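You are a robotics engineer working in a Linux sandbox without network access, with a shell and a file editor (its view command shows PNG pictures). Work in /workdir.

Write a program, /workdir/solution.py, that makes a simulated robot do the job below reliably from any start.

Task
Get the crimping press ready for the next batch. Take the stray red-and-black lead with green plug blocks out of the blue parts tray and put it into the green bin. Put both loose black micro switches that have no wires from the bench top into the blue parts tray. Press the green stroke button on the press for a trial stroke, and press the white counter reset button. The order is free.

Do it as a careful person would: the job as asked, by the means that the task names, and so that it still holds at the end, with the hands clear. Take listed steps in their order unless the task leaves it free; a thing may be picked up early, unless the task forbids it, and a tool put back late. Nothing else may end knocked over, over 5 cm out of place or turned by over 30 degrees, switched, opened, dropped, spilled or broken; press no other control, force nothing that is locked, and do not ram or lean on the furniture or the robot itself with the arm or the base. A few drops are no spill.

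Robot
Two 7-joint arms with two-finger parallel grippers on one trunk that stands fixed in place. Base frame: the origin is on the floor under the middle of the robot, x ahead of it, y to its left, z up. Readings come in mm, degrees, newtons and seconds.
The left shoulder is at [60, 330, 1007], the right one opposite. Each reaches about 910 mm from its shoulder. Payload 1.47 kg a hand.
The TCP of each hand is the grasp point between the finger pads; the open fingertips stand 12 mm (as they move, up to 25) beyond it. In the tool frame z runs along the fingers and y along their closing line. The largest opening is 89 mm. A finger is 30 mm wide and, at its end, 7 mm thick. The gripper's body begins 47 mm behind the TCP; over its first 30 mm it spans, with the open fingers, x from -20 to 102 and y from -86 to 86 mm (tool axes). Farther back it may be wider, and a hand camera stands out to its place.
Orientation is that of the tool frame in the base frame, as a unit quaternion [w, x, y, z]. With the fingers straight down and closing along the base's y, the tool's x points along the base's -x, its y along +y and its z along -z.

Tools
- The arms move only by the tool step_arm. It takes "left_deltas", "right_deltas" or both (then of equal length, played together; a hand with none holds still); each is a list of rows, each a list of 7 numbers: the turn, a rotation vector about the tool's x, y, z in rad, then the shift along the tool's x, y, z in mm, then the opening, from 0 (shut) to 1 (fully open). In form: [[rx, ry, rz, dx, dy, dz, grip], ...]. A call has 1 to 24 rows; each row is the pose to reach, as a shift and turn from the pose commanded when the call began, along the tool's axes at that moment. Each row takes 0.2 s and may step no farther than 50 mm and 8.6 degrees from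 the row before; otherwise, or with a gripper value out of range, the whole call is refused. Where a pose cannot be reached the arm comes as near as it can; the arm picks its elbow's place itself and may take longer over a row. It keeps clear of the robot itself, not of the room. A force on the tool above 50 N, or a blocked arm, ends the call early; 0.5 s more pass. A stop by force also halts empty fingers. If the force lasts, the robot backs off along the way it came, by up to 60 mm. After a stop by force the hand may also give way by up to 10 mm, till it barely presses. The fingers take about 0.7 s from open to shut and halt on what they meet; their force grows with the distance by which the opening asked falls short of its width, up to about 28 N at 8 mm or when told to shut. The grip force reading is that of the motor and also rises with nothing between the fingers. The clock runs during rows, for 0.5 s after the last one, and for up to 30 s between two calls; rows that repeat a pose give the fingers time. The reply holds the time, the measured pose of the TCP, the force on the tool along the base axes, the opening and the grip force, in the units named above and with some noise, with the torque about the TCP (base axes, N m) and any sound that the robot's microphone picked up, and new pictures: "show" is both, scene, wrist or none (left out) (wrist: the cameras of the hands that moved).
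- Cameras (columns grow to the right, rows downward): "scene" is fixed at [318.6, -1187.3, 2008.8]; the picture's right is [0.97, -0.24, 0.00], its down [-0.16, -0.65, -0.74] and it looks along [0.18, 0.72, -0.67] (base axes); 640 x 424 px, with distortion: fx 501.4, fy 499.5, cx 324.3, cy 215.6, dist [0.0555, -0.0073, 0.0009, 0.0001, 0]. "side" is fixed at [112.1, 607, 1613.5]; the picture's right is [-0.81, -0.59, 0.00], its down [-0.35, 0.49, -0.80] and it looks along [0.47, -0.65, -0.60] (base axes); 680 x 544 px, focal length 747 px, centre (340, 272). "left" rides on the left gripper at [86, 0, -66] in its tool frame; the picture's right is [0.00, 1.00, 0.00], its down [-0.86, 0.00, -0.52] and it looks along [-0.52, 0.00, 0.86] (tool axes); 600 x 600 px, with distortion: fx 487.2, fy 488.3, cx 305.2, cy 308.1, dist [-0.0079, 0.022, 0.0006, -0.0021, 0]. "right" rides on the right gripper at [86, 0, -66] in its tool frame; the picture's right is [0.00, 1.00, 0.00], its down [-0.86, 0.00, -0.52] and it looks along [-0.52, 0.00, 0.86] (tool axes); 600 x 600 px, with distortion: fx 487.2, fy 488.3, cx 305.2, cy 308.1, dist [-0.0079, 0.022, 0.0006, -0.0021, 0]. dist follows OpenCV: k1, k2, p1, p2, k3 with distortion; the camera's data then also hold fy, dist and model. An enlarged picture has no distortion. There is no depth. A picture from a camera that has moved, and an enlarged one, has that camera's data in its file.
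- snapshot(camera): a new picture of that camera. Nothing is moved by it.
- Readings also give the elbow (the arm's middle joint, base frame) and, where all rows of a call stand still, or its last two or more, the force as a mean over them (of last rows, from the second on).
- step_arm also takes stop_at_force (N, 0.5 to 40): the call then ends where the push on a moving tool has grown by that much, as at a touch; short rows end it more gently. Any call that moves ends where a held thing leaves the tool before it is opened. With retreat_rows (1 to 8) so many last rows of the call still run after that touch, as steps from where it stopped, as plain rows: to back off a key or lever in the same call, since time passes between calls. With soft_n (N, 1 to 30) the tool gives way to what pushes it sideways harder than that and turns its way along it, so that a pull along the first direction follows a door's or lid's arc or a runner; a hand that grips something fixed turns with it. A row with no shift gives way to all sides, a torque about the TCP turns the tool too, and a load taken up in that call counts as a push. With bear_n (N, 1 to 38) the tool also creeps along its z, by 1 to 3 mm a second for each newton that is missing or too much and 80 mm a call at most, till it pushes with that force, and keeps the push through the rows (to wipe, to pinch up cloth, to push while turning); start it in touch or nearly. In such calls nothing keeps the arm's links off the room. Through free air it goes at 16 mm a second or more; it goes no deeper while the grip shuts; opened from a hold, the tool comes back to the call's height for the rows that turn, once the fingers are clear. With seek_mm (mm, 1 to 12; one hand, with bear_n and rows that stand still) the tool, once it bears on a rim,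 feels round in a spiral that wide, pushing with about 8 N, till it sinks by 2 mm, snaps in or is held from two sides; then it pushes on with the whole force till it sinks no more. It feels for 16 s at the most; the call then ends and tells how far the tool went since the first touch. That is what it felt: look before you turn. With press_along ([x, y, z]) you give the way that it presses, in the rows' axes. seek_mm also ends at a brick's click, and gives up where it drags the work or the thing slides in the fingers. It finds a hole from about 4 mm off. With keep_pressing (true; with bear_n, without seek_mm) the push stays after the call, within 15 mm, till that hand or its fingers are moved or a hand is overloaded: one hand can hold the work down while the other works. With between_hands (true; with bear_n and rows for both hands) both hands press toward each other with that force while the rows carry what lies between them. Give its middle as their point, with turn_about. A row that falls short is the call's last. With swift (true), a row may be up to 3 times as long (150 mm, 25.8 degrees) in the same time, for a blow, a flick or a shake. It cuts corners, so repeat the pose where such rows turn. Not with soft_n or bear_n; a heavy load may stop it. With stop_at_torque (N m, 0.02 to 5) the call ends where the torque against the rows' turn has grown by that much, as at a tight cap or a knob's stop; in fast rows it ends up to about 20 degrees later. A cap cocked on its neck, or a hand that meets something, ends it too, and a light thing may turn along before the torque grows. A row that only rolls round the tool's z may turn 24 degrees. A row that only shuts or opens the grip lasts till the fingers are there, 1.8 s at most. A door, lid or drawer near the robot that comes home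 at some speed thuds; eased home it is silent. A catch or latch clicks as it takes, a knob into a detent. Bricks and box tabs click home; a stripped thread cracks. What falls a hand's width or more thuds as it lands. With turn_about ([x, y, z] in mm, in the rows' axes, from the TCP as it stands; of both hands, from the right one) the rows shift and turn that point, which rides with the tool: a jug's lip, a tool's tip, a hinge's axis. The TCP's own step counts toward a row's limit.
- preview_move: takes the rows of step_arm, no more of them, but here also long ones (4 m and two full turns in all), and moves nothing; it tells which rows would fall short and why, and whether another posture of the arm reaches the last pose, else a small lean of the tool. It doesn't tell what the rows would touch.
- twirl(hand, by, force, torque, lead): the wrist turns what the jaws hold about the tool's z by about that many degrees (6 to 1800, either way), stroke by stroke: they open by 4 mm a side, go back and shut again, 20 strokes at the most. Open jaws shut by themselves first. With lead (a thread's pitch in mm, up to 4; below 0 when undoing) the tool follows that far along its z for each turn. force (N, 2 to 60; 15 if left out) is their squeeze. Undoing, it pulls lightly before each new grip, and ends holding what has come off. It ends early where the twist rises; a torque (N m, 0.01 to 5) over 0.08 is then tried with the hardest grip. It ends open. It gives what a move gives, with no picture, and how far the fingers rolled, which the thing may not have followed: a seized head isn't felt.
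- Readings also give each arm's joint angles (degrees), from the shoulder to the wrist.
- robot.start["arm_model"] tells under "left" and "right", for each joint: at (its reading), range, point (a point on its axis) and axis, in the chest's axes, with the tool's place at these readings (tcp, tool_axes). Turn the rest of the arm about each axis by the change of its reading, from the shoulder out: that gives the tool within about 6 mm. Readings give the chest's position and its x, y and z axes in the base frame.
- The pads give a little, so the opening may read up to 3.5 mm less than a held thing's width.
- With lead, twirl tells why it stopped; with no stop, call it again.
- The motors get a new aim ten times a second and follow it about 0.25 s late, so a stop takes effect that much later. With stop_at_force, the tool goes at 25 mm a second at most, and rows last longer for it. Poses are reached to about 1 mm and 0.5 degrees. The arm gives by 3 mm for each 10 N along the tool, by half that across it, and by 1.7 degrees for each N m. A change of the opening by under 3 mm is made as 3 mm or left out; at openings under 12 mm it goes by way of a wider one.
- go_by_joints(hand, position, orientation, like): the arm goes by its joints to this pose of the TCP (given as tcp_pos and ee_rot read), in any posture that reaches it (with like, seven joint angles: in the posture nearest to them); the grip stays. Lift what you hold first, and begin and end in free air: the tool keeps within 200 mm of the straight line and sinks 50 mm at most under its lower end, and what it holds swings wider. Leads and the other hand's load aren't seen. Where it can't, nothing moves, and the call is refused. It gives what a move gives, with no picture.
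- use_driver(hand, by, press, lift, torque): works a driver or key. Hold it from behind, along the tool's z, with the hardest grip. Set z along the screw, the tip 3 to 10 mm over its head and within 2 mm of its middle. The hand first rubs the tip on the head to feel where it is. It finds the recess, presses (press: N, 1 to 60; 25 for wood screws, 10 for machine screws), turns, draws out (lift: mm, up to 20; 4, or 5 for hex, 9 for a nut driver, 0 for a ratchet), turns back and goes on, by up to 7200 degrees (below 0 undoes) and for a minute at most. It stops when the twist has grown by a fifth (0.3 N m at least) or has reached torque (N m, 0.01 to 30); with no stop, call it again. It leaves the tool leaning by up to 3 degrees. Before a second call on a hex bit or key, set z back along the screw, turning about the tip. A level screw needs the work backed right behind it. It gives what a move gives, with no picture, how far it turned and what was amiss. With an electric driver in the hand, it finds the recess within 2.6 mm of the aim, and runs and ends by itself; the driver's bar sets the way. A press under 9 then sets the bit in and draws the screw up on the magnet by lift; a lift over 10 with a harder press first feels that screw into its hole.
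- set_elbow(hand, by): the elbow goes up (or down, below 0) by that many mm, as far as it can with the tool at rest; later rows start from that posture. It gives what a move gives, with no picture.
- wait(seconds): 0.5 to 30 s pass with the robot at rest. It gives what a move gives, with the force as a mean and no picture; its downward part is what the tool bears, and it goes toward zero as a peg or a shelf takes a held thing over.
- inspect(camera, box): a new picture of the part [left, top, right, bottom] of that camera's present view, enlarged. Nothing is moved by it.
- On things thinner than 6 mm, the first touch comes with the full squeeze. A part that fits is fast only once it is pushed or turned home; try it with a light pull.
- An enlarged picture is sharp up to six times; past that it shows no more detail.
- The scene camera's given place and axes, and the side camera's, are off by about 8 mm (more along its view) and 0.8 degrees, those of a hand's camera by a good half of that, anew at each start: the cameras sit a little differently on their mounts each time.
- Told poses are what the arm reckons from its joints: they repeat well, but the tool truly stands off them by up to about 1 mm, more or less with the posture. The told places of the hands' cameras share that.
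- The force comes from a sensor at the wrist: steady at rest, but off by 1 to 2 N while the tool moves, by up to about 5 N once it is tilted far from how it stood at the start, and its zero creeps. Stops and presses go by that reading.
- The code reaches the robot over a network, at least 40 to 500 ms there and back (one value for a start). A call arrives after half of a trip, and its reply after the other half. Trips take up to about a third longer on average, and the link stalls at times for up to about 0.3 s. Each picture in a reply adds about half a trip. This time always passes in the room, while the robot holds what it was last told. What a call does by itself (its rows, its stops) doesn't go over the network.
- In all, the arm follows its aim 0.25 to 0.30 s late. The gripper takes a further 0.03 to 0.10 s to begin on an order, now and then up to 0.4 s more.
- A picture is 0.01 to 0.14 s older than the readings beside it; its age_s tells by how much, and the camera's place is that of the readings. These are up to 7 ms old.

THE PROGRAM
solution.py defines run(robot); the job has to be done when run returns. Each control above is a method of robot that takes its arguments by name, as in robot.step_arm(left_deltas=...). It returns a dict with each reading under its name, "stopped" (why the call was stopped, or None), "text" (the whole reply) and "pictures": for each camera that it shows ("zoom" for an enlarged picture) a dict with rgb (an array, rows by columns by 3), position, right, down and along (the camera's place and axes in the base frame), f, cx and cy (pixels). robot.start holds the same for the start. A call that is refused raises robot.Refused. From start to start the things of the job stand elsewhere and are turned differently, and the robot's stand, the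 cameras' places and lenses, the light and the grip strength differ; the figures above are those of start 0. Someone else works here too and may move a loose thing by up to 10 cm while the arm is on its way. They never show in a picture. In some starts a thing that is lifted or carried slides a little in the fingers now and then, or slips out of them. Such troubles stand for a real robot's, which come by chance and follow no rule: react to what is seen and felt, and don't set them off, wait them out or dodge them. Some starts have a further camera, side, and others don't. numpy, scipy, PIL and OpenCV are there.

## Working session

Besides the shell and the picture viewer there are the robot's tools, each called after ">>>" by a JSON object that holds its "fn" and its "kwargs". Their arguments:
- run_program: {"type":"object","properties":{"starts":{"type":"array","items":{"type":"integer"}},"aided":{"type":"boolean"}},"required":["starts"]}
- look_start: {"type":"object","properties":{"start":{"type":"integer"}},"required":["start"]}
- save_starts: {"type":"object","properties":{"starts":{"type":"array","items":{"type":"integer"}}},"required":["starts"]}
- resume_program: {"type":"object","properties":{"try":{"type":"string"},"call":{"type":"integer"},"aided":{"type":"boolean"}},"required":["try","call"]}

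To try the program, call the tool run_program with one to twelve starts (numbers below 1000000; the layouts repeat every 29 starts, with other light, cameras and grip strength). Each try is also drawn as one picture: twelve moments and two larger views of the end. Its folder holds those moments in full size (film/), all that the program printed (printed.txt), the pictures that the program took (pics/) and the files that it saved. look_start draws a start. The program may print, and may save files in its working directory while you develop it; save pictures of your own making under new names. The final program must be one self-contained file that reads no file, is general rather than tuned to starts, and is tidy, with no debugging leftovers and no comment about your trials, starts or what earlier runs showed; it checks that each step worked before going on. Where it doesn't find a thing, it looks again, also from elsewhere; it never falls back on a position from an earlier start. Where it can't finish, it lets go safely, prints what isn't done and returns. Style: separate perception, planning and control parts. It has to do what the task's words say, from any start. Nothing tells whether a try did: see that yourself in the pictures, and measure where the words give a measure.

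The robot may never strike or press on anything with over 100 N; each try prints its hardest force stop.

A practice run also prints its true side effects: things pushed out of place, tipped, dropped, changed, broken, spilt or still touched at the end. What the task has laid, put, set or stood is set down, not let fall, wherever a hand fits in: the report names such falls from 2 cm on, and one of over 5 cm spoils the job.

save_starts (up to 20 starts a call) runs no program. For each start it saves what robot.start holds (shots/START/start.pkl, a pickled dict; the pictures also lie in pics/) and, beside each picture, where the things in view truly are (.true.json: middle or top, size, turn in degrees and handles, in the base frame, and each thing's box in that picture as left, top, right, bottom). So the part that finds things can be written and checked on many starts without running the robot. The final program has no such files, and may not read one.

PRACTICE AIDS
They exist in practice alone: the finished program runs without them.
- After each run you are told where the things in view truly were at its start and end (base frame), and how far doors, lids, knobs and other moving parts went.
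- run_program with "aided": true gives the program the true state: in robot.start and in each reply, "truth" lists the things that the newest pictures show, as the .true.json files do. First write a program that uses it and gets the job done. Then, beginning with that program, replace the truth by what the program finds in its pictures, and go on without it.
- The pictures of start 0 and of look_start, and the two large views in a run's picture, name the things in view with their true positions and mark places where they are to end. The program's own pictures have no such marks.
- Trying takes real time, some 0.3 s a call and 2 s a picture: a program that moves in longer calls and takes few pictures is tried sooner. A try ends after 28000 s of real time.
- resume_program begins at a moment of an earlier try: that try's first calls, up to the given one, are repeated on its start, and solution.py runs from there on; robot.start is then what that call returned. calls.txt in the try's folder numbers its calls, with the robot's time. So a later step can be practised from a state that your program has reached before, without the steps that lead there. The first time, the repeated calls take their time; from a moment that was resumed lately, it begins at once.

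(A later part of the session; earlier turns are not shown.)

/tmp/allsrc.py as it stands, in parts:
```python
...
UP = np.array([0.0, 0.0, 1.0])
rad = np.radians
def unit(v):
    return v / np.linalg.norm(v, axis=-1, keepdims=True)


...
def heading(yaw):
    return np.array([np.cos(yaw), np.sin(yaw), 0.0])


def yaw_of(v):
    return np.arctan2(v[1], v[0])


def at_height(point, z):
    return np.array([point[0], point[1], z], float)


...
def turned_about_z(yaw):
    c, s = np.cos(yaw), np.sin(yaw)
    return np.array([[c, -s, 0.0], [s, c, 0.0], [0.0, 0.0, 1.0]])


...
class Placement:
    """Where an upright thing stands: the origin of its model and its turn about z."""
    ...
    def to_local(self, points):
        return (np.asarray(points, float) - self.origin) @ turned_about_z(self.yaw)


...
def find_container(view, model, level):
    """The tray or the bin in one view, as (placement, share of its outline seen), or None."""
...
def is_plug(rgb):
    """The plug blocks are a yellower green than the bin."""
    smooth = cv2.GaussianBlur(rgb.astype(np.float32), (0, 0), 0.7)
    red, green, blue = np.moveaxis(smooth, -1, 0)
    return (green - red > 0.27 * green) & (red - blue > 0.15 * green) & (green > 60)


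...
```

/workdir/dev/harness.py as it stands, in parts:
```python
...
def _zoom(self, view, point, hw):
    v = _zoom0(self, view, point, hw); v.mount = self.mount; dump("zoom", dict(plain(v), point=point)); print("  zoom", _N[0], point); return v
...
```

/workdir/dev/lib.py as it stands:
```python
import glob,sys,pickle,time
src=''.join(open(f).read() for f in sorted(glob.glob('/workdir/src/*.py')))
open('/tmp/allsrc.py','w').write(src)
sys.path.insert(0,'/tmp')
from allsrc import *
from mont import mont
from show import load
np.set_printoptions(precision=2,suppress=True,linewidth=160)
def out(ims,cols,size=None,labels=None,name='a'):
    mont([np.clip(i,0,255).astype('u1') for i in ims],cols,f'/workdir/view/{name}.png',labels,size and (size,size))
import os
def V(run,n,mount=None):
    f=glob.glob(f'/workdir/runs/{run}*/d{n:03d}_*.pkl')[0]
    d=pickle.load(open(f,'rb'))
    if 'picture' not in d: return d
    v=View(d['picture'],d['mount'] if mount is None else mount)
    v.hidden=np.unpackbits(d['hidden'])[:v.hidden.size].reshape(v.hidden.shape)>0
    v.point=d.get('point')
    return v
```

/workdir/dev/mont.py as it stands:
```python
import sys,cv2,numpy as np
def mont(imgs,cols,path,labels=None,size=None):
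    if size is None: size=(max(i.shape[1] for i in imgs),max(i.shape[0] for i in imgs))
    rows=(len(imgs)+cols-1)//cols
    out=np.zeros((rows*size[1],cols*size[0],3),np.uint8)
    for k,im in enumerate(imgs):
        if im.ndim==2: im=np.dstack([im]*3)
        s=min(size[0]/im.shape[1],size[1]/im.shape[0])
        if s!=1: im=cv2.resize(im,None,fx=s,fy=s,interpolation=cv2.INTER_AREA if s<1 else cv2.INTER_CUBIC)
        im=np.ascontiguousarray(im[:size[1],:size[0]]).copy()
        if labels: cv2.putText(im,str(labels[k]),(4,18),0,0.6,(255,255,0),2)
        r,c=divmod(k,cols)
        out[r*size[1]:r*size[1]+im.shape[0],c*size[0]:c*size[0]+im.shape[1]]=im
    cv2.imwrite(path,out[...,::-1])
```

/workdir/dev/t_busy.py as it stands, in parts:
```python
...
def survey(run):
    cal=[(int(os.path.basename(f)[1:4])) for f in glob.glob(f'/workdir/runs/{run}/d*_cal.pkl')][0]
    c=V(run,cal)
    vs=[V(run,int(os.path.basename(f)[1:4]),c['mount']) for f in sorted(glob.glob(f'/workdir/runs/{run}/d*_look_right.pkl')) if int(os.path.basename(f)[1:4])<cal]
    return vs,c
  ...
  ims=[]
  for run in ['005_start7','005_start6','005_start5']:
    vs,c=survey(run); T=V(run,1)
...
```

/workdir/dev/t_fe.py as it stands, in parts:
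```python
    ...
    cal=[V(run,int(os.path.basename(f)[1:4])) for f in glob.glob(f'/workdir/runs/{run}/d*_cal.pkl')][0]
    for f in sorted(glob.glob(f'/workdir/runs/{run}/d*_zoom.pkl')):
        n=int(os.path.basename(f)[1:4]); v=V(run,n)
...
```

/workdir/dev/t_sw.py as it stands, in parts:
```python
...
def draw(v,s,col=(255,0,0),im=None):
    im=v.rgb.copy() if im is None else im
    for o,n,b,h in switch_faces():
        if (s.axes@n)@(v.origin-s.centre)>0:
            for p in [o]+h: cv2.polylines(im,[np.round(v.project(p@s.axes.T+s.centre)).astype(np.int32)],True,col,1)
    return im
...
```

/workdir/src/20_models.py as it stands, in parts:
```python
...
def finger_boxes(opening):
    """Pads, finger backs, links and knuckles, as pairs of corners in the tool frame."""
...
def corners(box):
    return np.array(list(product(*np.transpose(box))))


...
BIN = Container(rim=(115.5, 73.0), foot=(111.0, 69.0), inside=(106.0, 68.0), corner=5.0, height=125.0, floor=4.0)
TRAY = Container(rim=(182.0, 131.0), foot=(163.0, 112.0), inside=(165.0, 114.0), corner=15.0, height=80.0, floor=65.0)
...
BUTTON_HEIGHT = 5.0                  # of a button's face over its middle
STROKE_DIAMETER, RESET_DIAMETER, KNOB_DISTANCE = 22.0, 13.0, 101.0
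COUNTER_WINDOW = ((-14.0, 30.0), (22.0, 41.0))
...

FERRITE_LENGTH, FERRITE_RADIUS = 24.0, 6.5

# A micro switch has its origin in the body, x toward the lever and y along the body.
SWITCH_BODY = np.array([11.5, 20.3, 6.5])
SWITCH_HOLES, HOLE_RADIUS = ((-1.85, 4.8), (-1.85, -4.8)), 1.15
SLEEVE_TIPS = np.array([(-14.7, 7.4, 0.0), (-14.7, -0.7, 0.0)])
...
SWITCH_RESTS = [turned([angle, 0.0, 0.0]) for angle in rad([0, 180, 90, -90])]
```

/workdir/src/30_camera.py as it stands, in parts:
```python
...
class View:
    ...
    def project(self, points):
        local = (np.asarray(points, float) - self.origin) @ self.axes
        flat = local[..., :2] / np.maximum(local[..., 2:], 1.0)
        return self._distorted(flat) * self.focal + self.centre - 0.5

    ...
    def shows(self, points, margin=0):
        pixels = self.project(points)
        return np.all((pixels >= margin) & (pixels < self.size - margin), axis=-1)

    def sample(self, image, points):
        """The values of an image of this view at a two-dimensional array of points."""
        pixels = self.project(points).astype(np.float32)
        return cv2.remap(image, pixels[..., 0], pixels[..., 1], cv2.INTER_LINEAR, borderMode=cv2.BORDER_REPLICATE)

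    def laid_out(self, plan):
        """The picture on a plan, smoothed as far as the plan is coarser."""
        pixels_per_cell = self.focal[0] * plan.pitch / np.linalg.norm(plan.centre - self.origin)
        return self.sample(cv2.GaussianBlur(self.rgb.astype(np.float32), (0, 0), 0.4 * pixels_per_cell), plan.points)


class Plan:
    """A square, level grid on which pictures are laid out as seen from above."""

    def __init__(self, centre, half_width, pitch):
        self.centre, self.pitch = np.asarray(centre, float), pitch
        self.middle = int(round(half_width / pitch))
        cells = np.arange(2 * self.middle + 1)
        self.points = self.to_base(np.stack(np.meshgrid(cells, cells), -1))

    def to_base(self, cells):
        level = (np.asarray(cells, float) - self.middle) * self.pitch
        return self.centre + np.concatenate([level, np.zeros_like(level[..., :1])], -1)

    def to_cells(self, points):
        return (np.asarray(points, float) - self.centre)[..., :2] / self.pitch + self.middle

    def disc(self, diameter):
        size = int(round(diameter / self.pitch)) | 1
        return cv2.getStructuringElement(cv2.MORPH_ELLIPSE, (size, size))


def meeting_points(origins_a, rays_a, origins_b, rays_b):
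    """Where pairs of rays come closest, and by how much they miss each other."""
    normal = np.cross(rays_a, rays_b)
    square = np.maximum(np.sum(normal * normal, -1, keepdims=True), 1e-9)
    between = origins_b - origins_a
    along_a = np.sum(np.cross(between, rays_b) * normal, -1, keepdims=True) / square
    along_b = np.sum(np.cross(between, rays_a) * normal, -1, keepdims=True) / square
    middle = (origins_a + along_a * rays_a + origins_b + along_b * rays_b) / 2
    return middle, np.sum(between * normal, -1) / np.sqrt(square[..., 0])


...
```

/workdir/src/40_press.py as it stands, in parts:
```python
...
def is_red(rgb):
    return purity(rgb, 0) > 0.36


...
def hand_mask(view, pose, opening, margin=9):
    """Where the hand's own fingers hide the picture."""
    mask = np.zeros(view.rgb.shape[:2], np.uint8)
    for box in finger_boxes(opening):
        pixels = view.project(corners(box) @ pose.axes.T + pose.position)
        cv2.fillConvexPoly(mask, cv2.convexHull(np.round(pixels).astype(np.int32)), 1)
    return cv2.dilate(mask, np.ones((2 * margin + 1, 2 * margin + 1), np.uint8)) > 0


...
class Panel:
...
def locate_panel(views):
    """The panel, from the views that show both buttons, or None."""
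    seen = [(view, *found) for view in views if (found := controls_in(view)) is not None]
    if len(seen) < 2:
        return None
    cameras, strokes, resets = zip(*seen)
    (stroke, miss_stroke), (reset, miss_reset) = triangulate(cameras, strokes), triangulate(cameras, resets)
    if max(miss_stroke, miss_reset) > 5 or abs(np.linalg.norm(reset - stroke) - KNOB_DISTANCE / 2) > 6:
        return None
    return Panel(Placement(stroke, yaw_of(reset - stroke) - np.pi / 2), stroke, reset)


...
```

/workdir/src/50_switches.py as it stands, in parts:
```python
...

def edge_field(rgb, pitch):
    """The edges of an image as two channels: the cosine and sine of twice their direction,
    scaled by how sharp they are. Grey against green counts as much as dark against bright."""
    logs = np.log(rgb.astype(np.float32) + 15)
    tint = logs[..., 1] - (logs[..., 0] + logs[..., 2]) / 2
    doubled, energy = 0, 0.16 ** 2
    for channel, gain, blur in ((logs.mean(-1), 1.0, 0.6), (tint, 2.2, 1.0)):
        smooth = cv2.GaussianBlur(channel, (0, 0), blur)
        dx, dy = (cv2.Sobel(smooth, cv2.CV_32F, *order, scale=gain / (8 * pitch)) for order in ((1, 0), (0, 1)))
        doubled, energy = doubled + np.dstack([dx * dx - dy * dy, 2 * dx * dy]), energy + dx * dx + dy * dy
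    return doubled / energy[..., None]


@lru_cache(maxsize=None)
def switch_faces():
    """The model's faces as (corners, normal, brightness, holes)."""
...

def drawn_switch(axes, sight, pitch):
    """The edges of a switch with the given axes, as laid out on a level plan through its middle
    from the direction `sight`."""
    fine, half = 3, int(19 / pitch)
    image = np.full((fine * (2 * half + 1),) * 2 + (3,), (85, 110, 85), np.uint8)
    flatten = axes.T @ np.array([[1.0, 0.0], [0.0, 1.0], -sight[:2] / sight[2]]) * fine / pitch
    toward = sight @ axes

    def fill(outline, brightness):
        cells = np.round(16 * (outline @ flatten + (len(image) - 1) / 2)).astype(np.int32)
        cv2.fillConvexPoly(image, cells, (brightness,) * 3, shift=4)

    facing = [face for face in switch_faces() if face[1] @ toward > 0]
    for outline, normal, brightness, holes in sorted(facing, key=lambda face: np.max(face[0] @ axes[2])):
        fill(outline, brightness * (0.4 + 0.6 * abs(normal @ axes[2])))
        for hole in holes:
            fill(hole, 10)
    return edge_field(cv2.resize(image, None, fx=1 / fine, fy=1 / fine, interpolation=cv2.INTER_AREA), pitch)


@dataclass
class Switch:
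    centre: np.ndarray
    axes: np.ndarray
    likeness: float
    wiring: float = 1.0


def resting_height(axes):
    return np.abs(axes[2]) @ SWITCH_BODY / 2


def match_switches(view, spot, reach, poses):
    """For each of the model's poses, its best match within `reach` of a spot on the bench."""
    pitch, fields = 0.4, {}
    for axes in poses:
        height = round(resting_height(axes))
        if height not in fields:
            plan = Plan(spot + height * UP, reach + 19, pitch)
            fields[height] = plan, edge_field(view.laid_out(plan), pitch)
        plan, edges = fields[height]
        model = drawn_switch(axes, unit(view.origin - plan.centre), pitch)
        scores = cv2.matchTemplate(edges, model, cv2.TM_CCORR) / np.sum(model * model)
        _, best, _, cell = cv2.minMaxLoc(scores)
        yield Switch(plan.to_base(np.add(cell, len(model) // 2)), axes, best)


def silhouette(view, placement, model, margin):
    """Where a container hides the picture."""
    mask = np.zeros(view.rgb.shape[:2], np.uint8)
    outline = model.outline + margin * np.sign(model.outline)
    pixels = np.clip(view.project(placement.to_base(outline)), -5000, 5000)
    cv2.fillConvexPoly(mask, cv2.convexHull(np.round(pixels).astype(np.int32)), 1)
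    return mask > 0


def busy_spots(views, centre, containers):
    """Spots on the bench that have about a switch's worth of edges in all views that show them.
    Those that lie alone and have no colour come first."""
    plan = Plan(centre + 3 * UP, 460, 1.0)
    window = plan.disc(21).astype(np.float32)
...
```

View /workdir/view/a.png

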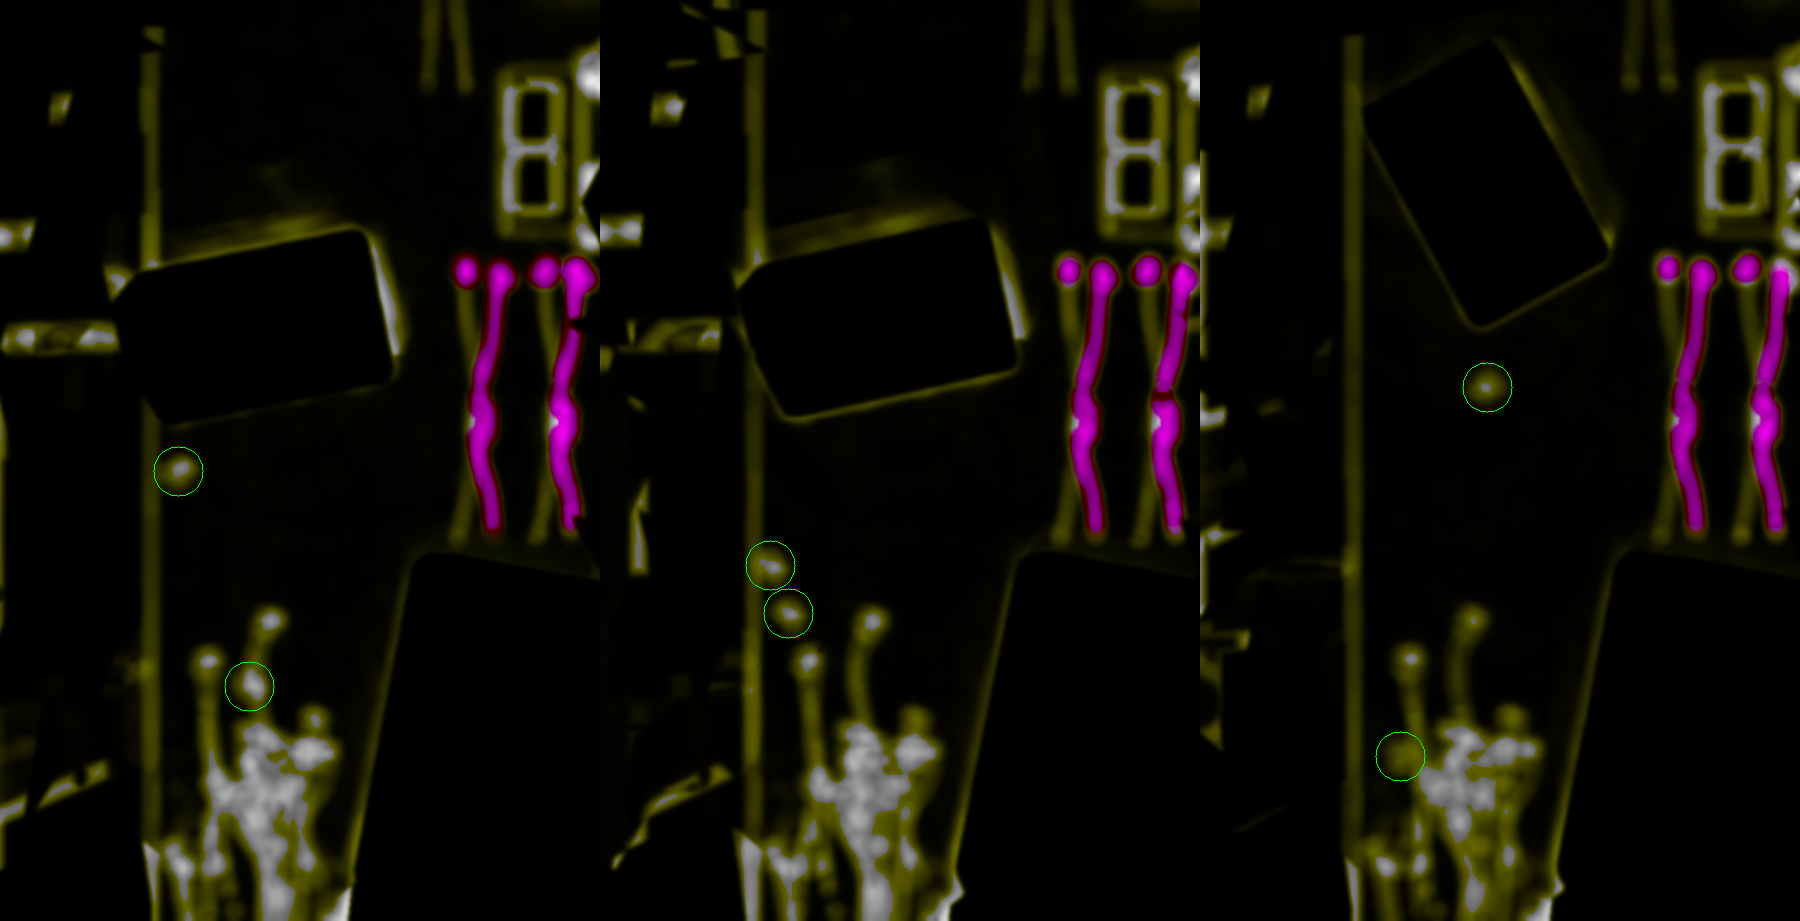

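```bash
cd /workdir && python3 - <<'EOF'
s=open('src/50_switches.py').read()
s=s[:s.index('@dataclass\nclass Switch')]
s+='''@dataclass
class Switch:
    centre: np.ndarray
    axes: np.ndarray
    likeness: float
    wiring: float = 1.0

    @property
    def is_loose(self):
        return self.likeness > 0.42 and self.wiring < 0.3

    @property
    def points(self):
        return np.vstack([face[0] for face in switch_faces()]) @ self.axes.T + self.centre


def resting_height(axes):
    return np.abs(axes[2]) @ SWITCH_BODY / 2


def match_switches(view, spot, reach, poses):
    """For each of the model's poses, its best match within `reach` of a spot on the bench."""
    fields = {}
    for axes in poses:
        height = round(resting_height(axes), 1)
        if height not in fields:
            plan = Plan(spot + height * UP, reach + SWITCH_RADIUS, FINE_PITCH)
            fields[height] = plan, edge_field(view.laid_out(plan), FINE_PITCH) * view.sees(plan.points)[..., None]
        plan, edges = fields[height]
        model = drawn_switch(axes, unit(view.origin - plan.centre))
        scores = cv2.matchTemplate(edges, model, cv2.TM_CCORR) / np.sum(model * model)
        _, best, _, cell = cv2.minMaxLoc(scores)
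        yield Switch(plan.to_base(np.add(cell, len(model) // 2)), axes, best)


def wiring(view, switch):
    """How plainly a wire runs on from the sleeve that shows the least of one: 0 to 1."""
    along, across = np.meshgrid(np.arange(-2.0, 9.0, FINE_PITCH), np.arange(-4.0, 4.1, FINE_PITCH))
    outward = -switch.axes[:, 0]
    sideways = unit(np.cross(outward, view.origin - switch.centre))
    traces = []
    for tip in SLEEVE_TIPS @ switch.axes.T + switch.centre:
        points = tip + along[..., None] * outward + across[..., None] * sideways
        lengthwise = -edge_field(view.smoothly_sampled(points, FINE_PITCH), FINE_PITCH)[..., 0]
        lengthwise[view.sees(points) == 0] = 1.0
        fan = (np.abs(across) < 1.5 + 0.3 * along) * np.maximum(lengthwise, 0)
        traces.append(fan.max(0)[(along[0] > 1.5) & (along[0] < 5.5)].mean())
    return float(min(traces))


def switches_near(view, spot, reach):
    """The switches that a close view shows around a spot on the bench, the plainest first."""
    poses = [turned_about_z(yaw) @ rest for rest in SWITCH_RESTS for yaw in rad(np.arange(0, 360, 6))]
    found = []
    for rough in sorted(match_switches(view, spot, reach, poses), key=lambda match: -match.likeness):
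        if rough.likeness > 0.33 and all(np.linalg.norm((rough.centre - other.centre)[:2]) > 11 for other in found):
            turns = [turned_about_z(yaw) @ rough.axes for yaw in rad(np.arange(-6, 7, 2))]
            switch = max(match_switches(view, at_height(rough.centre, spot[2]), 2.0, turns), key=lambda match: match.likeness)
            found.append(replace(switch, wiring=wiring(view, switch)))
    return found


def silhouette(view, model, placement, margin):
    """Where a container hides the picture."""
    outline = model.outline + margin * np.sign(model.outline)
    return filled_hull(view.rgb.shape[:2], view.project(placement.to_base(outline))) > 0


def busy_spots(views, centre, containers):
    """Spots on the bench where every view shows edges of many directions, as on a switch.
    Those that lie alone and have no colour come first."""
    plan = Plan(centre + 3 * UP, 460, 1.0)

    def averaged(image, diameter=21):
        disc = plan.disc(diameter)
        return cv2.filter2D(image.astype(np.float32), -1, disc / disc.sum())

    busy, colour = np.full(plan.points.shape[:2], np.inf, np.float32), 0
    for view in views:
        covered = np.any([silhouette(view, *container, 3.0) for container in containers], axis=0)
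        seen = view.sees(plan.points) * (view.sample(covered.astype(np.uint8), plan.points) == 0)
        rgb = view.laid_out(plan)
        edges = edge_field(rgb, 0.6) * seen[..., None]
        mixed = averaged(np.linalg.norm(edges, axis=-1)) - np.linalg.norm(averaged(edges), axis=-1)
        busy = np.where(averaged(seen) > 0.9, np.minimum(busy, mixed), busy)
        colour = np.maximum(colour, averaged((is_red(rgb) | is_plug(rgb)) * seen))
    busy = cv2.GaussianBlur(np.nan_to_num(busy, posinf=0.0), (0, 0), 2.0)
    peaks = (busy > 0.08) & (busy >= cv2.dilate(busy, plan.disc(25)))
    doubt = (averaged(busy, 71) + 0.03) / (busy + 1e-3) + 10 * colour
    cells = np.argwhere(peaks)[np.argsort(doubt[peaks])]
    print(np.c_[plan.to_base(cells[:, ::-1])[:,:2],busy[tuple(cells.T)],doubt[tuple(cells.T)]][:12].T,len(cells))
    return list(plan.to_base(cells[:, ::-1]) - 3 * UP)


'''
s=s.replace('''def drawn_switch(axes, sight, pitch):''','''def drawn_switch(axes, sight):''').replace('''int(19 / pitch)''','''int(SWITCH_RADIUS / FINE_PITCH)''').replace("* fine / pitch","* fine / FINE_PITCH").replace("cv2.INTER_AREA), pitch)","cv2.INTER_AREA), FINE_PITCH)")
s=s.replace('''def edge_field(rgb, pitch):''','''FINE_PITCH = 0.4


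def edge_field(rgb, pitch):''')
open('src/50_switches.py','w').write(s)
s=open('src/20_models.py').read()
s=s.replace("SWITCH_BODY = np.array([11.5, 20.3, 6.5])","SWITCH_BODY, SWITCH_RADIUS = np.array([11.5, 20.3, 6.5]), 20.0")
s=s.replace("24.0, 6.5","29.0, 7.0")
open('src/20_models.py','w').write(s)
s=open('src/30_camera.py').read()
a=s.index('    def laid_out');b=s.index('class Plan')
s=s[:a]+'''    def sees(self, points):
        """1 where points are in the picture and not behind the fingers, else 0."""
        return self.shows(points, 3) * self.sample((~self.hidden).astype(np.float32), points)

    def smoothly_sampled(self, points, pitch):
        """The picture at points `pitch` apart, smoothed as far as they are coarser than it."""
        pixels_per_step = self.focal[0] * pitch / np.linalg.norm(points.mean((0, 1)) - self.origin)
        return self.sample(cv2.GaussianBlur(self.rgb.astype(np.float32), (0, 0), 0.4 * pixels_per_step), points)

    def laid_out(self, plan):
        return self.smoothly_sampled(plan.points, plan.pitch)


'''+s[b:]
s=s.replace('''def meeting_points(''','''def filled_hull(shape, pixels):
    mask = np.zeros(shape, np.uint8)
    return cv2.fillConvexPoly(mask, cv2.convexHull(np.round(np.clip(pixels, -9000, 9000)).astype(np.int32)), 1)


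def meeting_points(''')
open('src/30_camera.py','w').write(s)
s=open('src/40_press.py').read()
a=s.index('    mask = np.zeros(view.rgb.shape[:2], np.uint8)');b=s.index('    return cv2.dilate(mask, np.ones((2 * margin')
s=s[:a]+'''    mask = np.max([filled_hull(view.rgb.shape[:2], view.project(corners(box) @ pose.axes.T + pose.position))
                   for box in finger_boxes(opening)], axis=0)
'''+s[b:]
open('src/40_press.py','w').write(s)
EOF
cd dev && cat > t_wire.py <<'EOF'
from lib import *
from t_busy import survey
from t_sw import draw
ims=[]
for run in ['005_start7','005_start6','005_start5']:
    vs,c=survey(run); T=V(run,1); sw=np.array([t['centre'] for t in T if t['name'].startswith('spare')]); print(sw)
    cont=[(m,max([x for v in vs if (x:=find_container(v,m,c['level']))],key=lambda x:x[1])[0]) for m in (TRAY,BIN)]
    spots=busy_spots(vs,at_height(c['press'][0]+[-50,-520,0],c['level']),cont)
    for f in sorted(glob.glob(f'/workdir/runs/{run}/d*_zoom.pkl')):
        v=V(run,int(os.path.basename(f)[1:4]))
        if v.point[2]>800: continue
        im=v.rgb.copy(); got=[]
        for sp in spots:
            if not v.shows(sp,70): continue
            for s in switches_near(v,sp,14):
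                if any(np.linalg.norm(s.centre-o.centre)<2 for o in got): continue
                got.append(s)
                true=np.min(np.linalg.norm((sw-s.centre)[:,:2],axis=1))<5
                draw(v,s,(0,255,0) if s.is_loose else (255,0,0),im)
                cv2.putText(im,f'{s.likeness*100:.0f}/{s.wiring*100:.0f}',tuple(map(int,v.project(s.centre))),0,0.8,(255,255,0),2)
                if true or s.wiring<0.45: print('   ',os.path.basename(f),'TRUE' if true else 'false',f'{s.likeness:.2f} {s.wiring:.2f} up{s.axes[2]}')
        if len(got)>3: ims.append(im)
out(ims[:9],3,600)
EOF
time python3 t_wire.py
```

```text
[[ 501. -146.  755.]
 [ 430. -361.  753.]]
[[ 841.09  764.09  143.09  239.09  184.09  764.09  365.09  838.09  503.09  462.09  589.09  808.09]
 [-658.97 -685.97 -668.97 -469.97 -462.97 -624.97 -540.97 -591.97 -146.97 -169.97   87.03 -684.97]
 [   0.37    0.24    0.21    0.22    0.19    0.2     0.17    0.4     0.29    0.25    0.33    0.21]
 [   0.16    0.19    0.2     0.21    0.23    0.24    0.25    0.26    0.26    0.27    0.27    0.28]] 59
    d019_zoom.pkl TRUE 0.58 0.00 up[0. 0. 1.]
    d020_zoom.pkl TRUE 0.57 0.00 up[0. 0. 1.]
    d020_zoom.pkl false 0.33 0.08 up[ 0. -1.  0.]
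    d021_zoom.pkl TRUE 0.59 0.00 up[0. 0. 1.]
    d023_zoom.pkl TRUE 0.62 0.15 up[0. 0. 1.]
    d024_zoom.pkl TRUE 0.63 0.13 up[0. 0. 1.]
    d024_zoom.pkl false 0.34 0.43 up[0. 1. 0.]
    d025_zoom.pkl TRUE 0.64 0.25 up[0. 0. 1.]
    d026_zoom.pkl TRUE 0.67 0.01 up[0. 0. 1.]
    d028_zoom.pkl TRUE 0.63 0.00 up[0. 0. 1.]
    d028_zoom.pkl false 0.37 0.00 up[ 0. -1.  0.]
    d028_zoom.pkl false 0.34 0.00 up[0. 1. 0.]
    d028_zoom.pkl false 0.42 0.04 up[0. 1. 0.]
    d029_zoom.pkl TRUE 0.63 0.00 up[0. 0. 1.]
    d029_zoom.pkl false 0.37 0.01 up[ 0. -1.  0.]
    d029_zoom.pkl false 0.36 0.00 up[0. 1. 0.]
    d029_zoom.pkl false 0.37 0.01 up[0. 1. 0.]
    d029_zoom.pkl false 0.42 0.39 up[0. 1. 0.]
    d029_zoom.pkl false 0.40 0.17 up[0. 1. 0.]
    d030_zoom.pkl TRUE 0.62 0.00 up[0. 0. 1.]
    d030_zoom.pkl false 0.38 0.00 up[0. 1. 0.]
[[ 388. -218.  753.]
 [ 370. -266.  753.]]
[[ 714.2    86.2    92.2   796.2    93.2   118.2   716.2   838.2   386.2   409.2   182.2   758.2 ]
 [-681.68 -673.68 -376.68 -653.68 -281.68 -329.68 -742.68 -448.68 -220.68 -169.68 -461.68 -683.68]
 [   0.22    0.21    0.25    0.5     0.2     0.23    0.17    0.16    0.27    0.26    0.17    0.2 ]
 [   0.2     0.21    0.21    0.22    0.22    0.24    0.24    0.24    0.25    0.25    0.25    0.26]] 63
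    d019_zoom.pkl TRUE 0.67 0.00 up[0. 0. 1.]
    d020_zoom.pkl false 0.37 0.00 up[ 0. -1.  0.]
    d020_zoom.pkl false 0.36 0.01 up[0. 1. 0.]
    d021_zoom.pkl TRUE 0.70 0.00 up[0. 0. 1.]
    d022_zoom.pkl TRUE 0.72 0.00 up[0. 0. 1.]
    d024_zoom.pkl TRUE 0.66 0.01 up[0. 0. 1.]
    d025_zoom.pkl false 0.41 0.14 up[0. 1. 0.]
    d026_zoom.pkl TRUE 0.71 0.01 up[0. 0. 1.]
    d027_zoom.pkl TRUE 0.69 0.00 up[0. 0. 1.]
    d029_zoom.pkl false 0.41 0.01 up[0. 1. 0.]
    d030_zoom.pkl false 0.38 0.00 up[0. 1. 0.]
    d031_zoom.pkl TRUE 0.71 0.00 up[0. 0. 1.]
    d032_zoom.pkl TRUE 0.76 0.00 up[0. 0. 1.]
[[ 450.  175.  753.]
 [ 537. -194.  753.]]
[[ 249.24  848.24  764.24  247.24  588.24  766.24  808.24  250.24  845.24  806.24  766.24  462.24]
 [-164.15 -407.15 -436.15   30.85  338.85 -373.15 -432.15 -347.15 -379.15 -493.15 -493.15   78.85]
 [   0.34    0.47    0.2     0.17    0.32    0.19    0.21    0.27    0.39    0.26    0.17    0.22]
 [   0.15    0.2     0.2     0.23    0.23    0.24    0.24    0.25    0.25    0.25    0.26    0.26]] 47
    d022_zoom.pkl TRUE 0.72 0.00 up[0. 0. 1.]
    d023_zoom.pkl TRUE 0.75 0.00 up[0. 0. 1.]
    d026_zoom.pkl TRUE 0.70 0.01 up[0. 0. 1.]
    d026_zoom.pkl false 0.35 0.02 up[0. 1. 0.]
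    d027_zoom.pkl TRUE 0.77 0.00 up[0. 0. 1.]
    d029_zoom.pkl false 0.42 0.05 up[0. 1. 0.]
    d030_zoom.pkl TRUE 0.70 0.14 up[0. 0. 1.]
    d030_zoom.pkl false 0.38 0.43 up[0. 1. 0.]
    d030_zoom.pkl false 0.43 0.19 up[0. 1. 0.]
    d031_zoom.pkl TRUE 0.74 0.26 up[0. 0. 1.]
real	1m43.633s
user	1m42.537s
sys	0m0.973s
```

View /workdir/view/a.png

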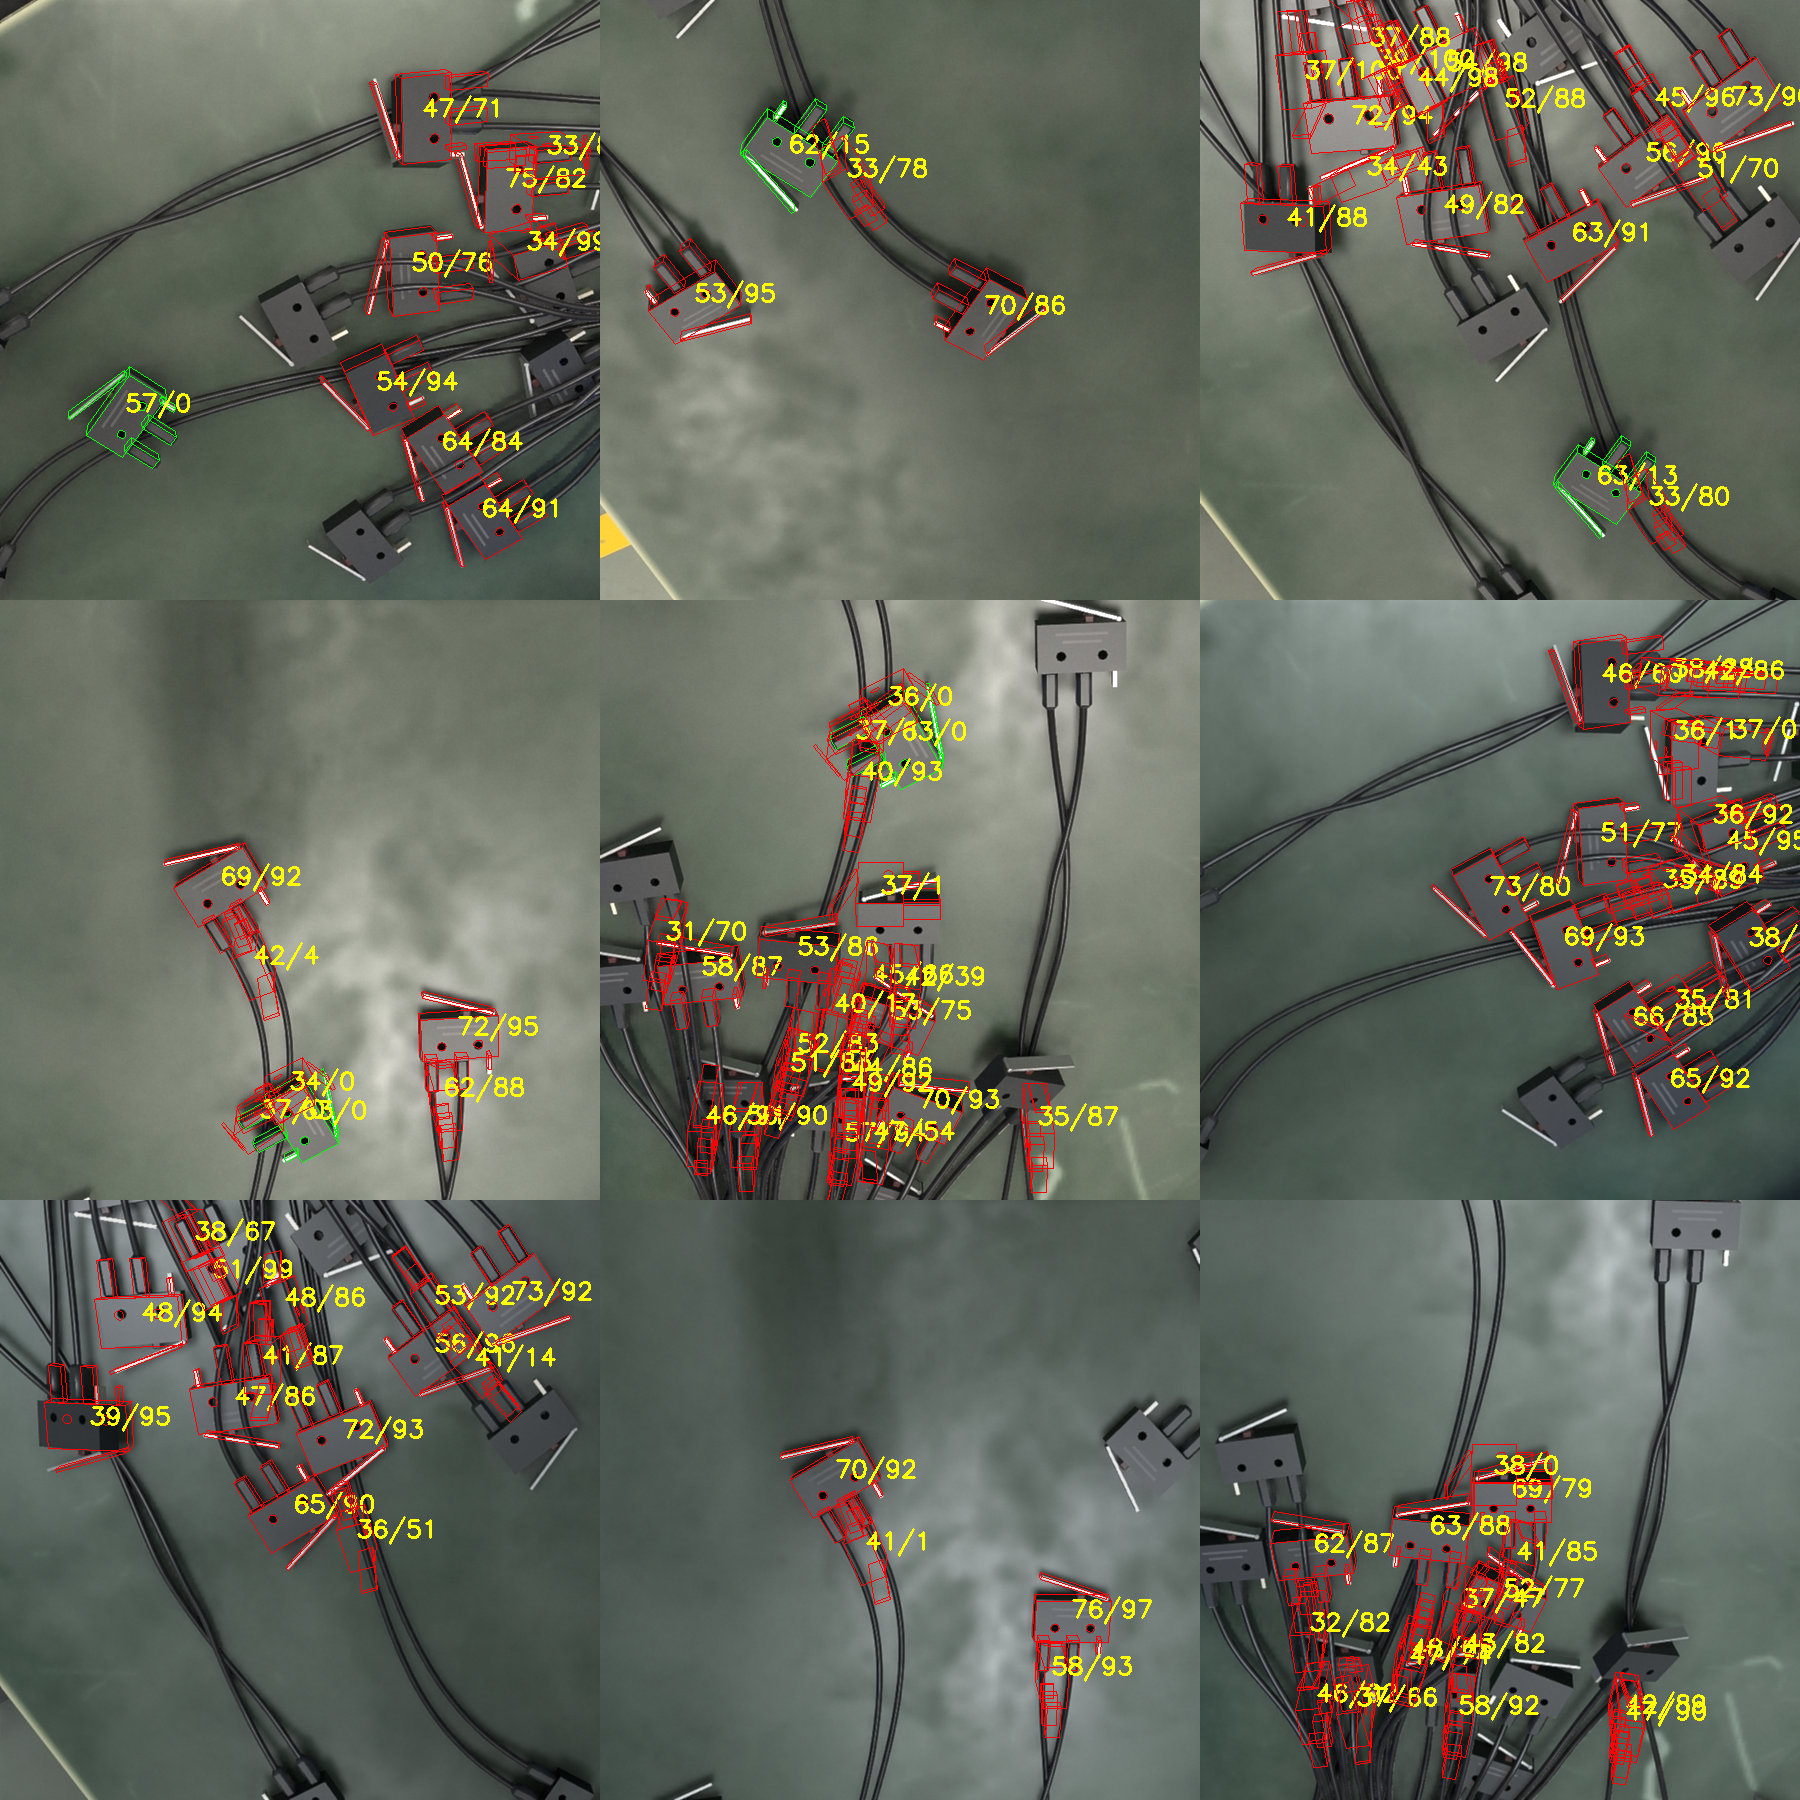

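```bash
cd /workdir && python3 - <<'EOF'
s=open('src/50_switches.py').read()
s=s.replace('''        scores = cv2.matchTemplate(edges, model, cv2.TM_CCORR) / np.sum(model * model)
''','''        scores = correlation(edges, model)
''')
s=s.replace('''@lru_cache(maxsize=None)
def switch_faces''','''def correlation(edges, model):
    """How well a model's edges fit at each place. The model is first balanced over the
    directions, so that a bundle of parallel wires scores nothing."""
    strength = np.linalg.norm(model, axis=-1, keepdims=True)
    balanced = model - strength * model.sum((0, 1)) / strength.sum()
    return cv2.matchTemplate(edges, balanced, cv2.TM_CCORR) / np.sum(balanced * model)


@lru_cache(maxsize=None)
def switch_faces''')
a=s.index('def busy_spots')
s=s[:a]+'''def busy_spots(views, bench, containers):
    """Spots on the bench where every view shows edges of many directions, as on a switch.
    Those that lie alone and have no colour come first."""
    plan = Plan(bench.to_base([*np.mean(WORK_AREA, axis=0), 3.0]), 400, 1.0)

    def averaged(image, diameter=21):
        disc = plan.disc(diameter)
        return cv2.filter2D(image.astype(np.float32), -1, disc / disc.sum())

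    busy, colour, count = np.full(plan.points.shape[:2], np.inf, np.float32), 0, 0
    for view in views:
        covered = np.any([silhouette(view, *container, 3.0) for container in containers], axis=0)
        seen = view.sees(plan.points) * (view.sample(covered.astype(np.uint8), plan.points) == 0)
        rgb = view.laid_out(plan)
        edges = edge_field(rgb, 0.6) * seen[..., None]
        mixed = averaged(np.linalg.norm(edges, axis=-1)) - np.linalg.norm(averaged(edges), axis=-1)
        whole = averaged(seen) > 0.9
        busy, count = np.where(whole, np.minimum(busy, mixed), busy), count + whole
        colour = np.maximum(colour, averaged((is_red(rgb) | is_plug(rgb)) * seen))
    busy = cv2.GaussianBlur(np.nan_to_num(busy, posinf=0.0), (0, 0), 2.0)
    local = bench.to_local(plan.points)[..., :2]
    peaks = (busy > 0.08) & (busy >= cv2.dilate(busy, plan.disc(17)))
    peaks &= np.all((local > WORK_AREA[0]) & (local < WORK_AREA[1]), axis=-1)
    doubt = (averaged(busy, 71) + 0.03) / (busy + 1e-3) + 10 * colour + 0.15 * (count < 2)
    return list(plan.points[peaks][np.argsort(doubt[peaks])] - 3 * UP)


'''
open('src/50_switches.py','w').write(s)
s=open('src/20_models.py').read()
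s=s.replace('''FERRITE_LENGTH,''','''WORK_AREA = np.array([(-245.0, -800.0), (190.0, -110.0)])    # the bench beside the press

FERRITE_LENGTH,''')
s=s.replace('''STROKE_DIAMETER, RESET''','''RESET_PROUD = 2.7                    # how far the reset button's disc stands before that middle
STROKE_DIAMETER, RESET''')
open('src/20_models.py','w').write(s)
s=open('src/40_press.py').read()
s=s.replace('''    return Panel(Placement(stroke, yaw_of(reset - stroke) - np.pi / 2), stroke, reset)''','''    yaw = yaw_of(reset - stroke) - yaw_of([-RESET_PROUD, KNOB_DISTANCE / 2])
    return Panel(Placement(stroke, yaw), stroke, reset + RESET_PROUD * heading(yaw))''')
open('src/40_press.py','w').write(s)
EOF
cat > src/55_lead.py <<'EOF'
# ======================================================================================
# Perception: the lead
# ======================================================================================

@dataclass
class Lead:
    """A lead, by its ferrite: the rigid sleeve in its middle, whose axis is the model's x."""
    ferrite: Placement
    likeness: float
    outline: np.ndarray = field(default_factory=lambda: np.zeros((0, 3)))


def leads_in(view, centre, half_width):
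    """The leads whose ferrites lie at about the height of `centre`, the plainest first.

    A ferrite shows only edges along its axis, and has red wire at both of its ends."""
    plan = Plan(centre, half_width, 0.8)
    rgb, seen = view.laid_out(plan), view.sees(plan.points)
    edges, red = edge_field(rgb, 0.6) * seen[..., None], (is_red(rgb) * seen).astype(np.float32)
    offsets = Plan(np.zeros(3), 24, plan.pitch).points
    yaws, scores = rad(np.arange(0, 180, 4)), []

    def averaged(image, region):
        return cv2.filter2D(image, -1, region.astype(np.float32) / region.sum(), borderType=cv2.BORDER_CONSTANT)

    for yaw in yaws:
        along, across, _ = np.moveaxis(offsets @ turned_about_z(yaw), -1, 0)
        lengthwise = -(edges @ np.float32([np.cos(2 * yaw), np.sin(2 * yaw)]))
        body = (np.abs(along) < FERRITE_LENGTH / 2 - 2) & (np.abs(across) < FERRITE_RADIUS + 1.5)
        ends = [(np.abs(side * along - FERRITE_LENGTH / 2 - 3) < 3) & (np.abs(across) < 6) for side in (1, -1)]
        wired = np.minimum(np.minimum(*(averaged(red, end) for end in ends)) / 0.22, 1)
        scores.append(wired * (averaged(lengthwise, body) - averaged(red, body & (np.abs(across) < 4))))
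    best, which = np.max(scores, axis=0), np.argmax(scores, axis=0)
    peaks = (best > 0.12) & (best >= cv2.dilate(best, plan.disc(60)))
    leads = [Lead(Placement(point, yaw), score)
             for point, yaw, score in zip(plan.points[peaks], yaws[which[peaks]], best[peaks])]
    return sorted(leads, key=lambda lead: -lead.likeness)


EOF
cd dev && sed -i 's/spots=busy_spots(vs,at_height(c\[.press.\]\[0\]+\[-50,-520,0\],c\[.level.\]),cont)/spots=busy_spots(vs,Placement(at_height(c["press"][0],c["level"]),0.),cont);print(len(spots),[int(np.argmin(np.linalg.norm(np.array(spots)-s,axis=1))) for s in sw],[np.min(np.linalg.norm((np.array(spots)-s)[:,:2],axis=1)).round() for s in sw])/' t_wire.py && sed -i 's/if true or s.wiring<0.45/if true or (s.wiring<0.45 and s.likeness>0.36)/' t_wire.py && (python3 t_wire.py > /tmp/wire.txt &) ; cat > t_fe2.py <<'EOF'
from lib import *
for run in ['005_start7','005_start6','005_start5']:
    T=V(run,1); t=[t for t in T if t['name'].startswith('ferr')][0]
    cal=[V(run,int(os.path.basename(f)[1:4])) for f in glob.glob(f'/workdir/runs/{run}/d*_cal.pkl')][0]
    c=at_height(t['centre'],72+cal['level'])
    for f in sorted(glob.glob(f'/workdir/runs/{run}/d*_zoom.pkl')+glob.glob(f'/workdir/runs/{run}/d*_look_right.pkl')):
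        n=int(os.path.basename(f)[1:4]); v=V(run,n,cal['mount'])
        if v.shows(c,20):
            t0=time.time(); L=leads_in(v,c,150)
            P=Placement(c,rad(t['yaw']))
            print(run,os.path.basename(f),'%.1fs'%(time.time()-t0),[(P.to_local(l.ferrite.origin)[:2].round(1).tolist(),round((np.degrees(l.ferrite.yaw)-t['yaw']+90)%180-90),round(float(l.likeness),2)) for l in L])
EOF
python3 t_fe2.py; sleep 75; cat /tmp/wire.txt
```

```text
005_start7 d010_look_right.pkl 2.1s []
005_start7 d011_look_right.pkl 1.8s [([1.3, 1.2], 0, 0.6)]
005_start7 d012_look_right.pkl 1.9s [([-1.0, -0.4], 0, 0.64), ([43.9, 21.1], 40, 0.25)]
005_start7 d013_look_right.pkl 1.8s [([-1.8, -0.1], 0, 0.59), ([41.7, 17.7], 40, 0.33)]
005_start7 d031_look_right.pkl 2.1s [([-0.9, -2.2], 0, 0.63), ([42.0, 18.4], 40, 0.36), ([-56.1, 10.6], 4, 0.13)]
005_start7 d032_zoom.pkl 2.0s [([-0.2, -2.5], 0, 0.62), ([47.5, 21.4], 40, 0.38), ([-55.7, 9.6], 4, 0.13)]
005_start7 d033_look_right.pkl 2.0s [([1.8, 0.1], 0, 0.59), ([-60.9, 3.0], 4, 0.3)]
005_start7 d034_zoom.pkl 2.0s [([2.5, -0.2], 0, 0.59), ([-60.2, 2.7], 4, 0.29)]
005_start6 d010_look_right.pkl 2.0s [([-50.6, -2.1], 2, 0.15)]
005_start6 d011_look_right.pkl 2.0s [([-1.2, -1.3], 2, 0.61), ([43.3, 23.4], 42, 0.34)]
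005_start6 d012_look_right.pkl 1.9s [([-2.5, -0.1], -2, 0.63), ([34.0, 16.9], 34, 0.31), ([-52.7, 1.8], 6, 0.28)]
005_start6 d013_look_right.pkl 1.9s [([-3.2, -2.4], 2, 0.56), ([42.0, 18.8], 46, 0.39), ([-53.1, -2.3], 2, 0.13)]
005_start6 d018_look_right.pkl 1.8s []
005_start6 d033_look_right.pkl 1.9s [([-0.4, -1.5], 2, 0.52), ([31.8, 15.0], 38, 0.35), ([-57.5, -0.2], 6, 0.31)]
005_start6 d034_zoom.pkl 2.0s [([-0.4, -1.5], 2, 0.52), ([32.8, 15.6], 38, 0.36), ([-57.5, -0.2], 6, 0.33)]
005_start6 d035_look_right.pkl 2.0s [([1.0, 0.5], 2, 0.6), ([-60.7, 3.2], 6, 0.32), ([49.6, 19.1], 42, 0.13)]
005_start6 d036_zoom.pkl 2.0s [([1.0, 0.5], 2, 0.61), ([-60.7, 3.2], 6, 0.36), ([42.7, 26.9], 38, 0.13)]
005_start5 d012_look_right.pkl 2.0s [([-60.0, -1.1], 10, 0.22)]
005_start5 d014_look_right.pkl 2.0s [([-1.8, -0.2], 2, 0.61)]
005_start5 d015_look_right.pkl 2.0s [([-3.3, -2.2], 2, 0.49), ([33.8, 13.2], 34, 0.3)]
```

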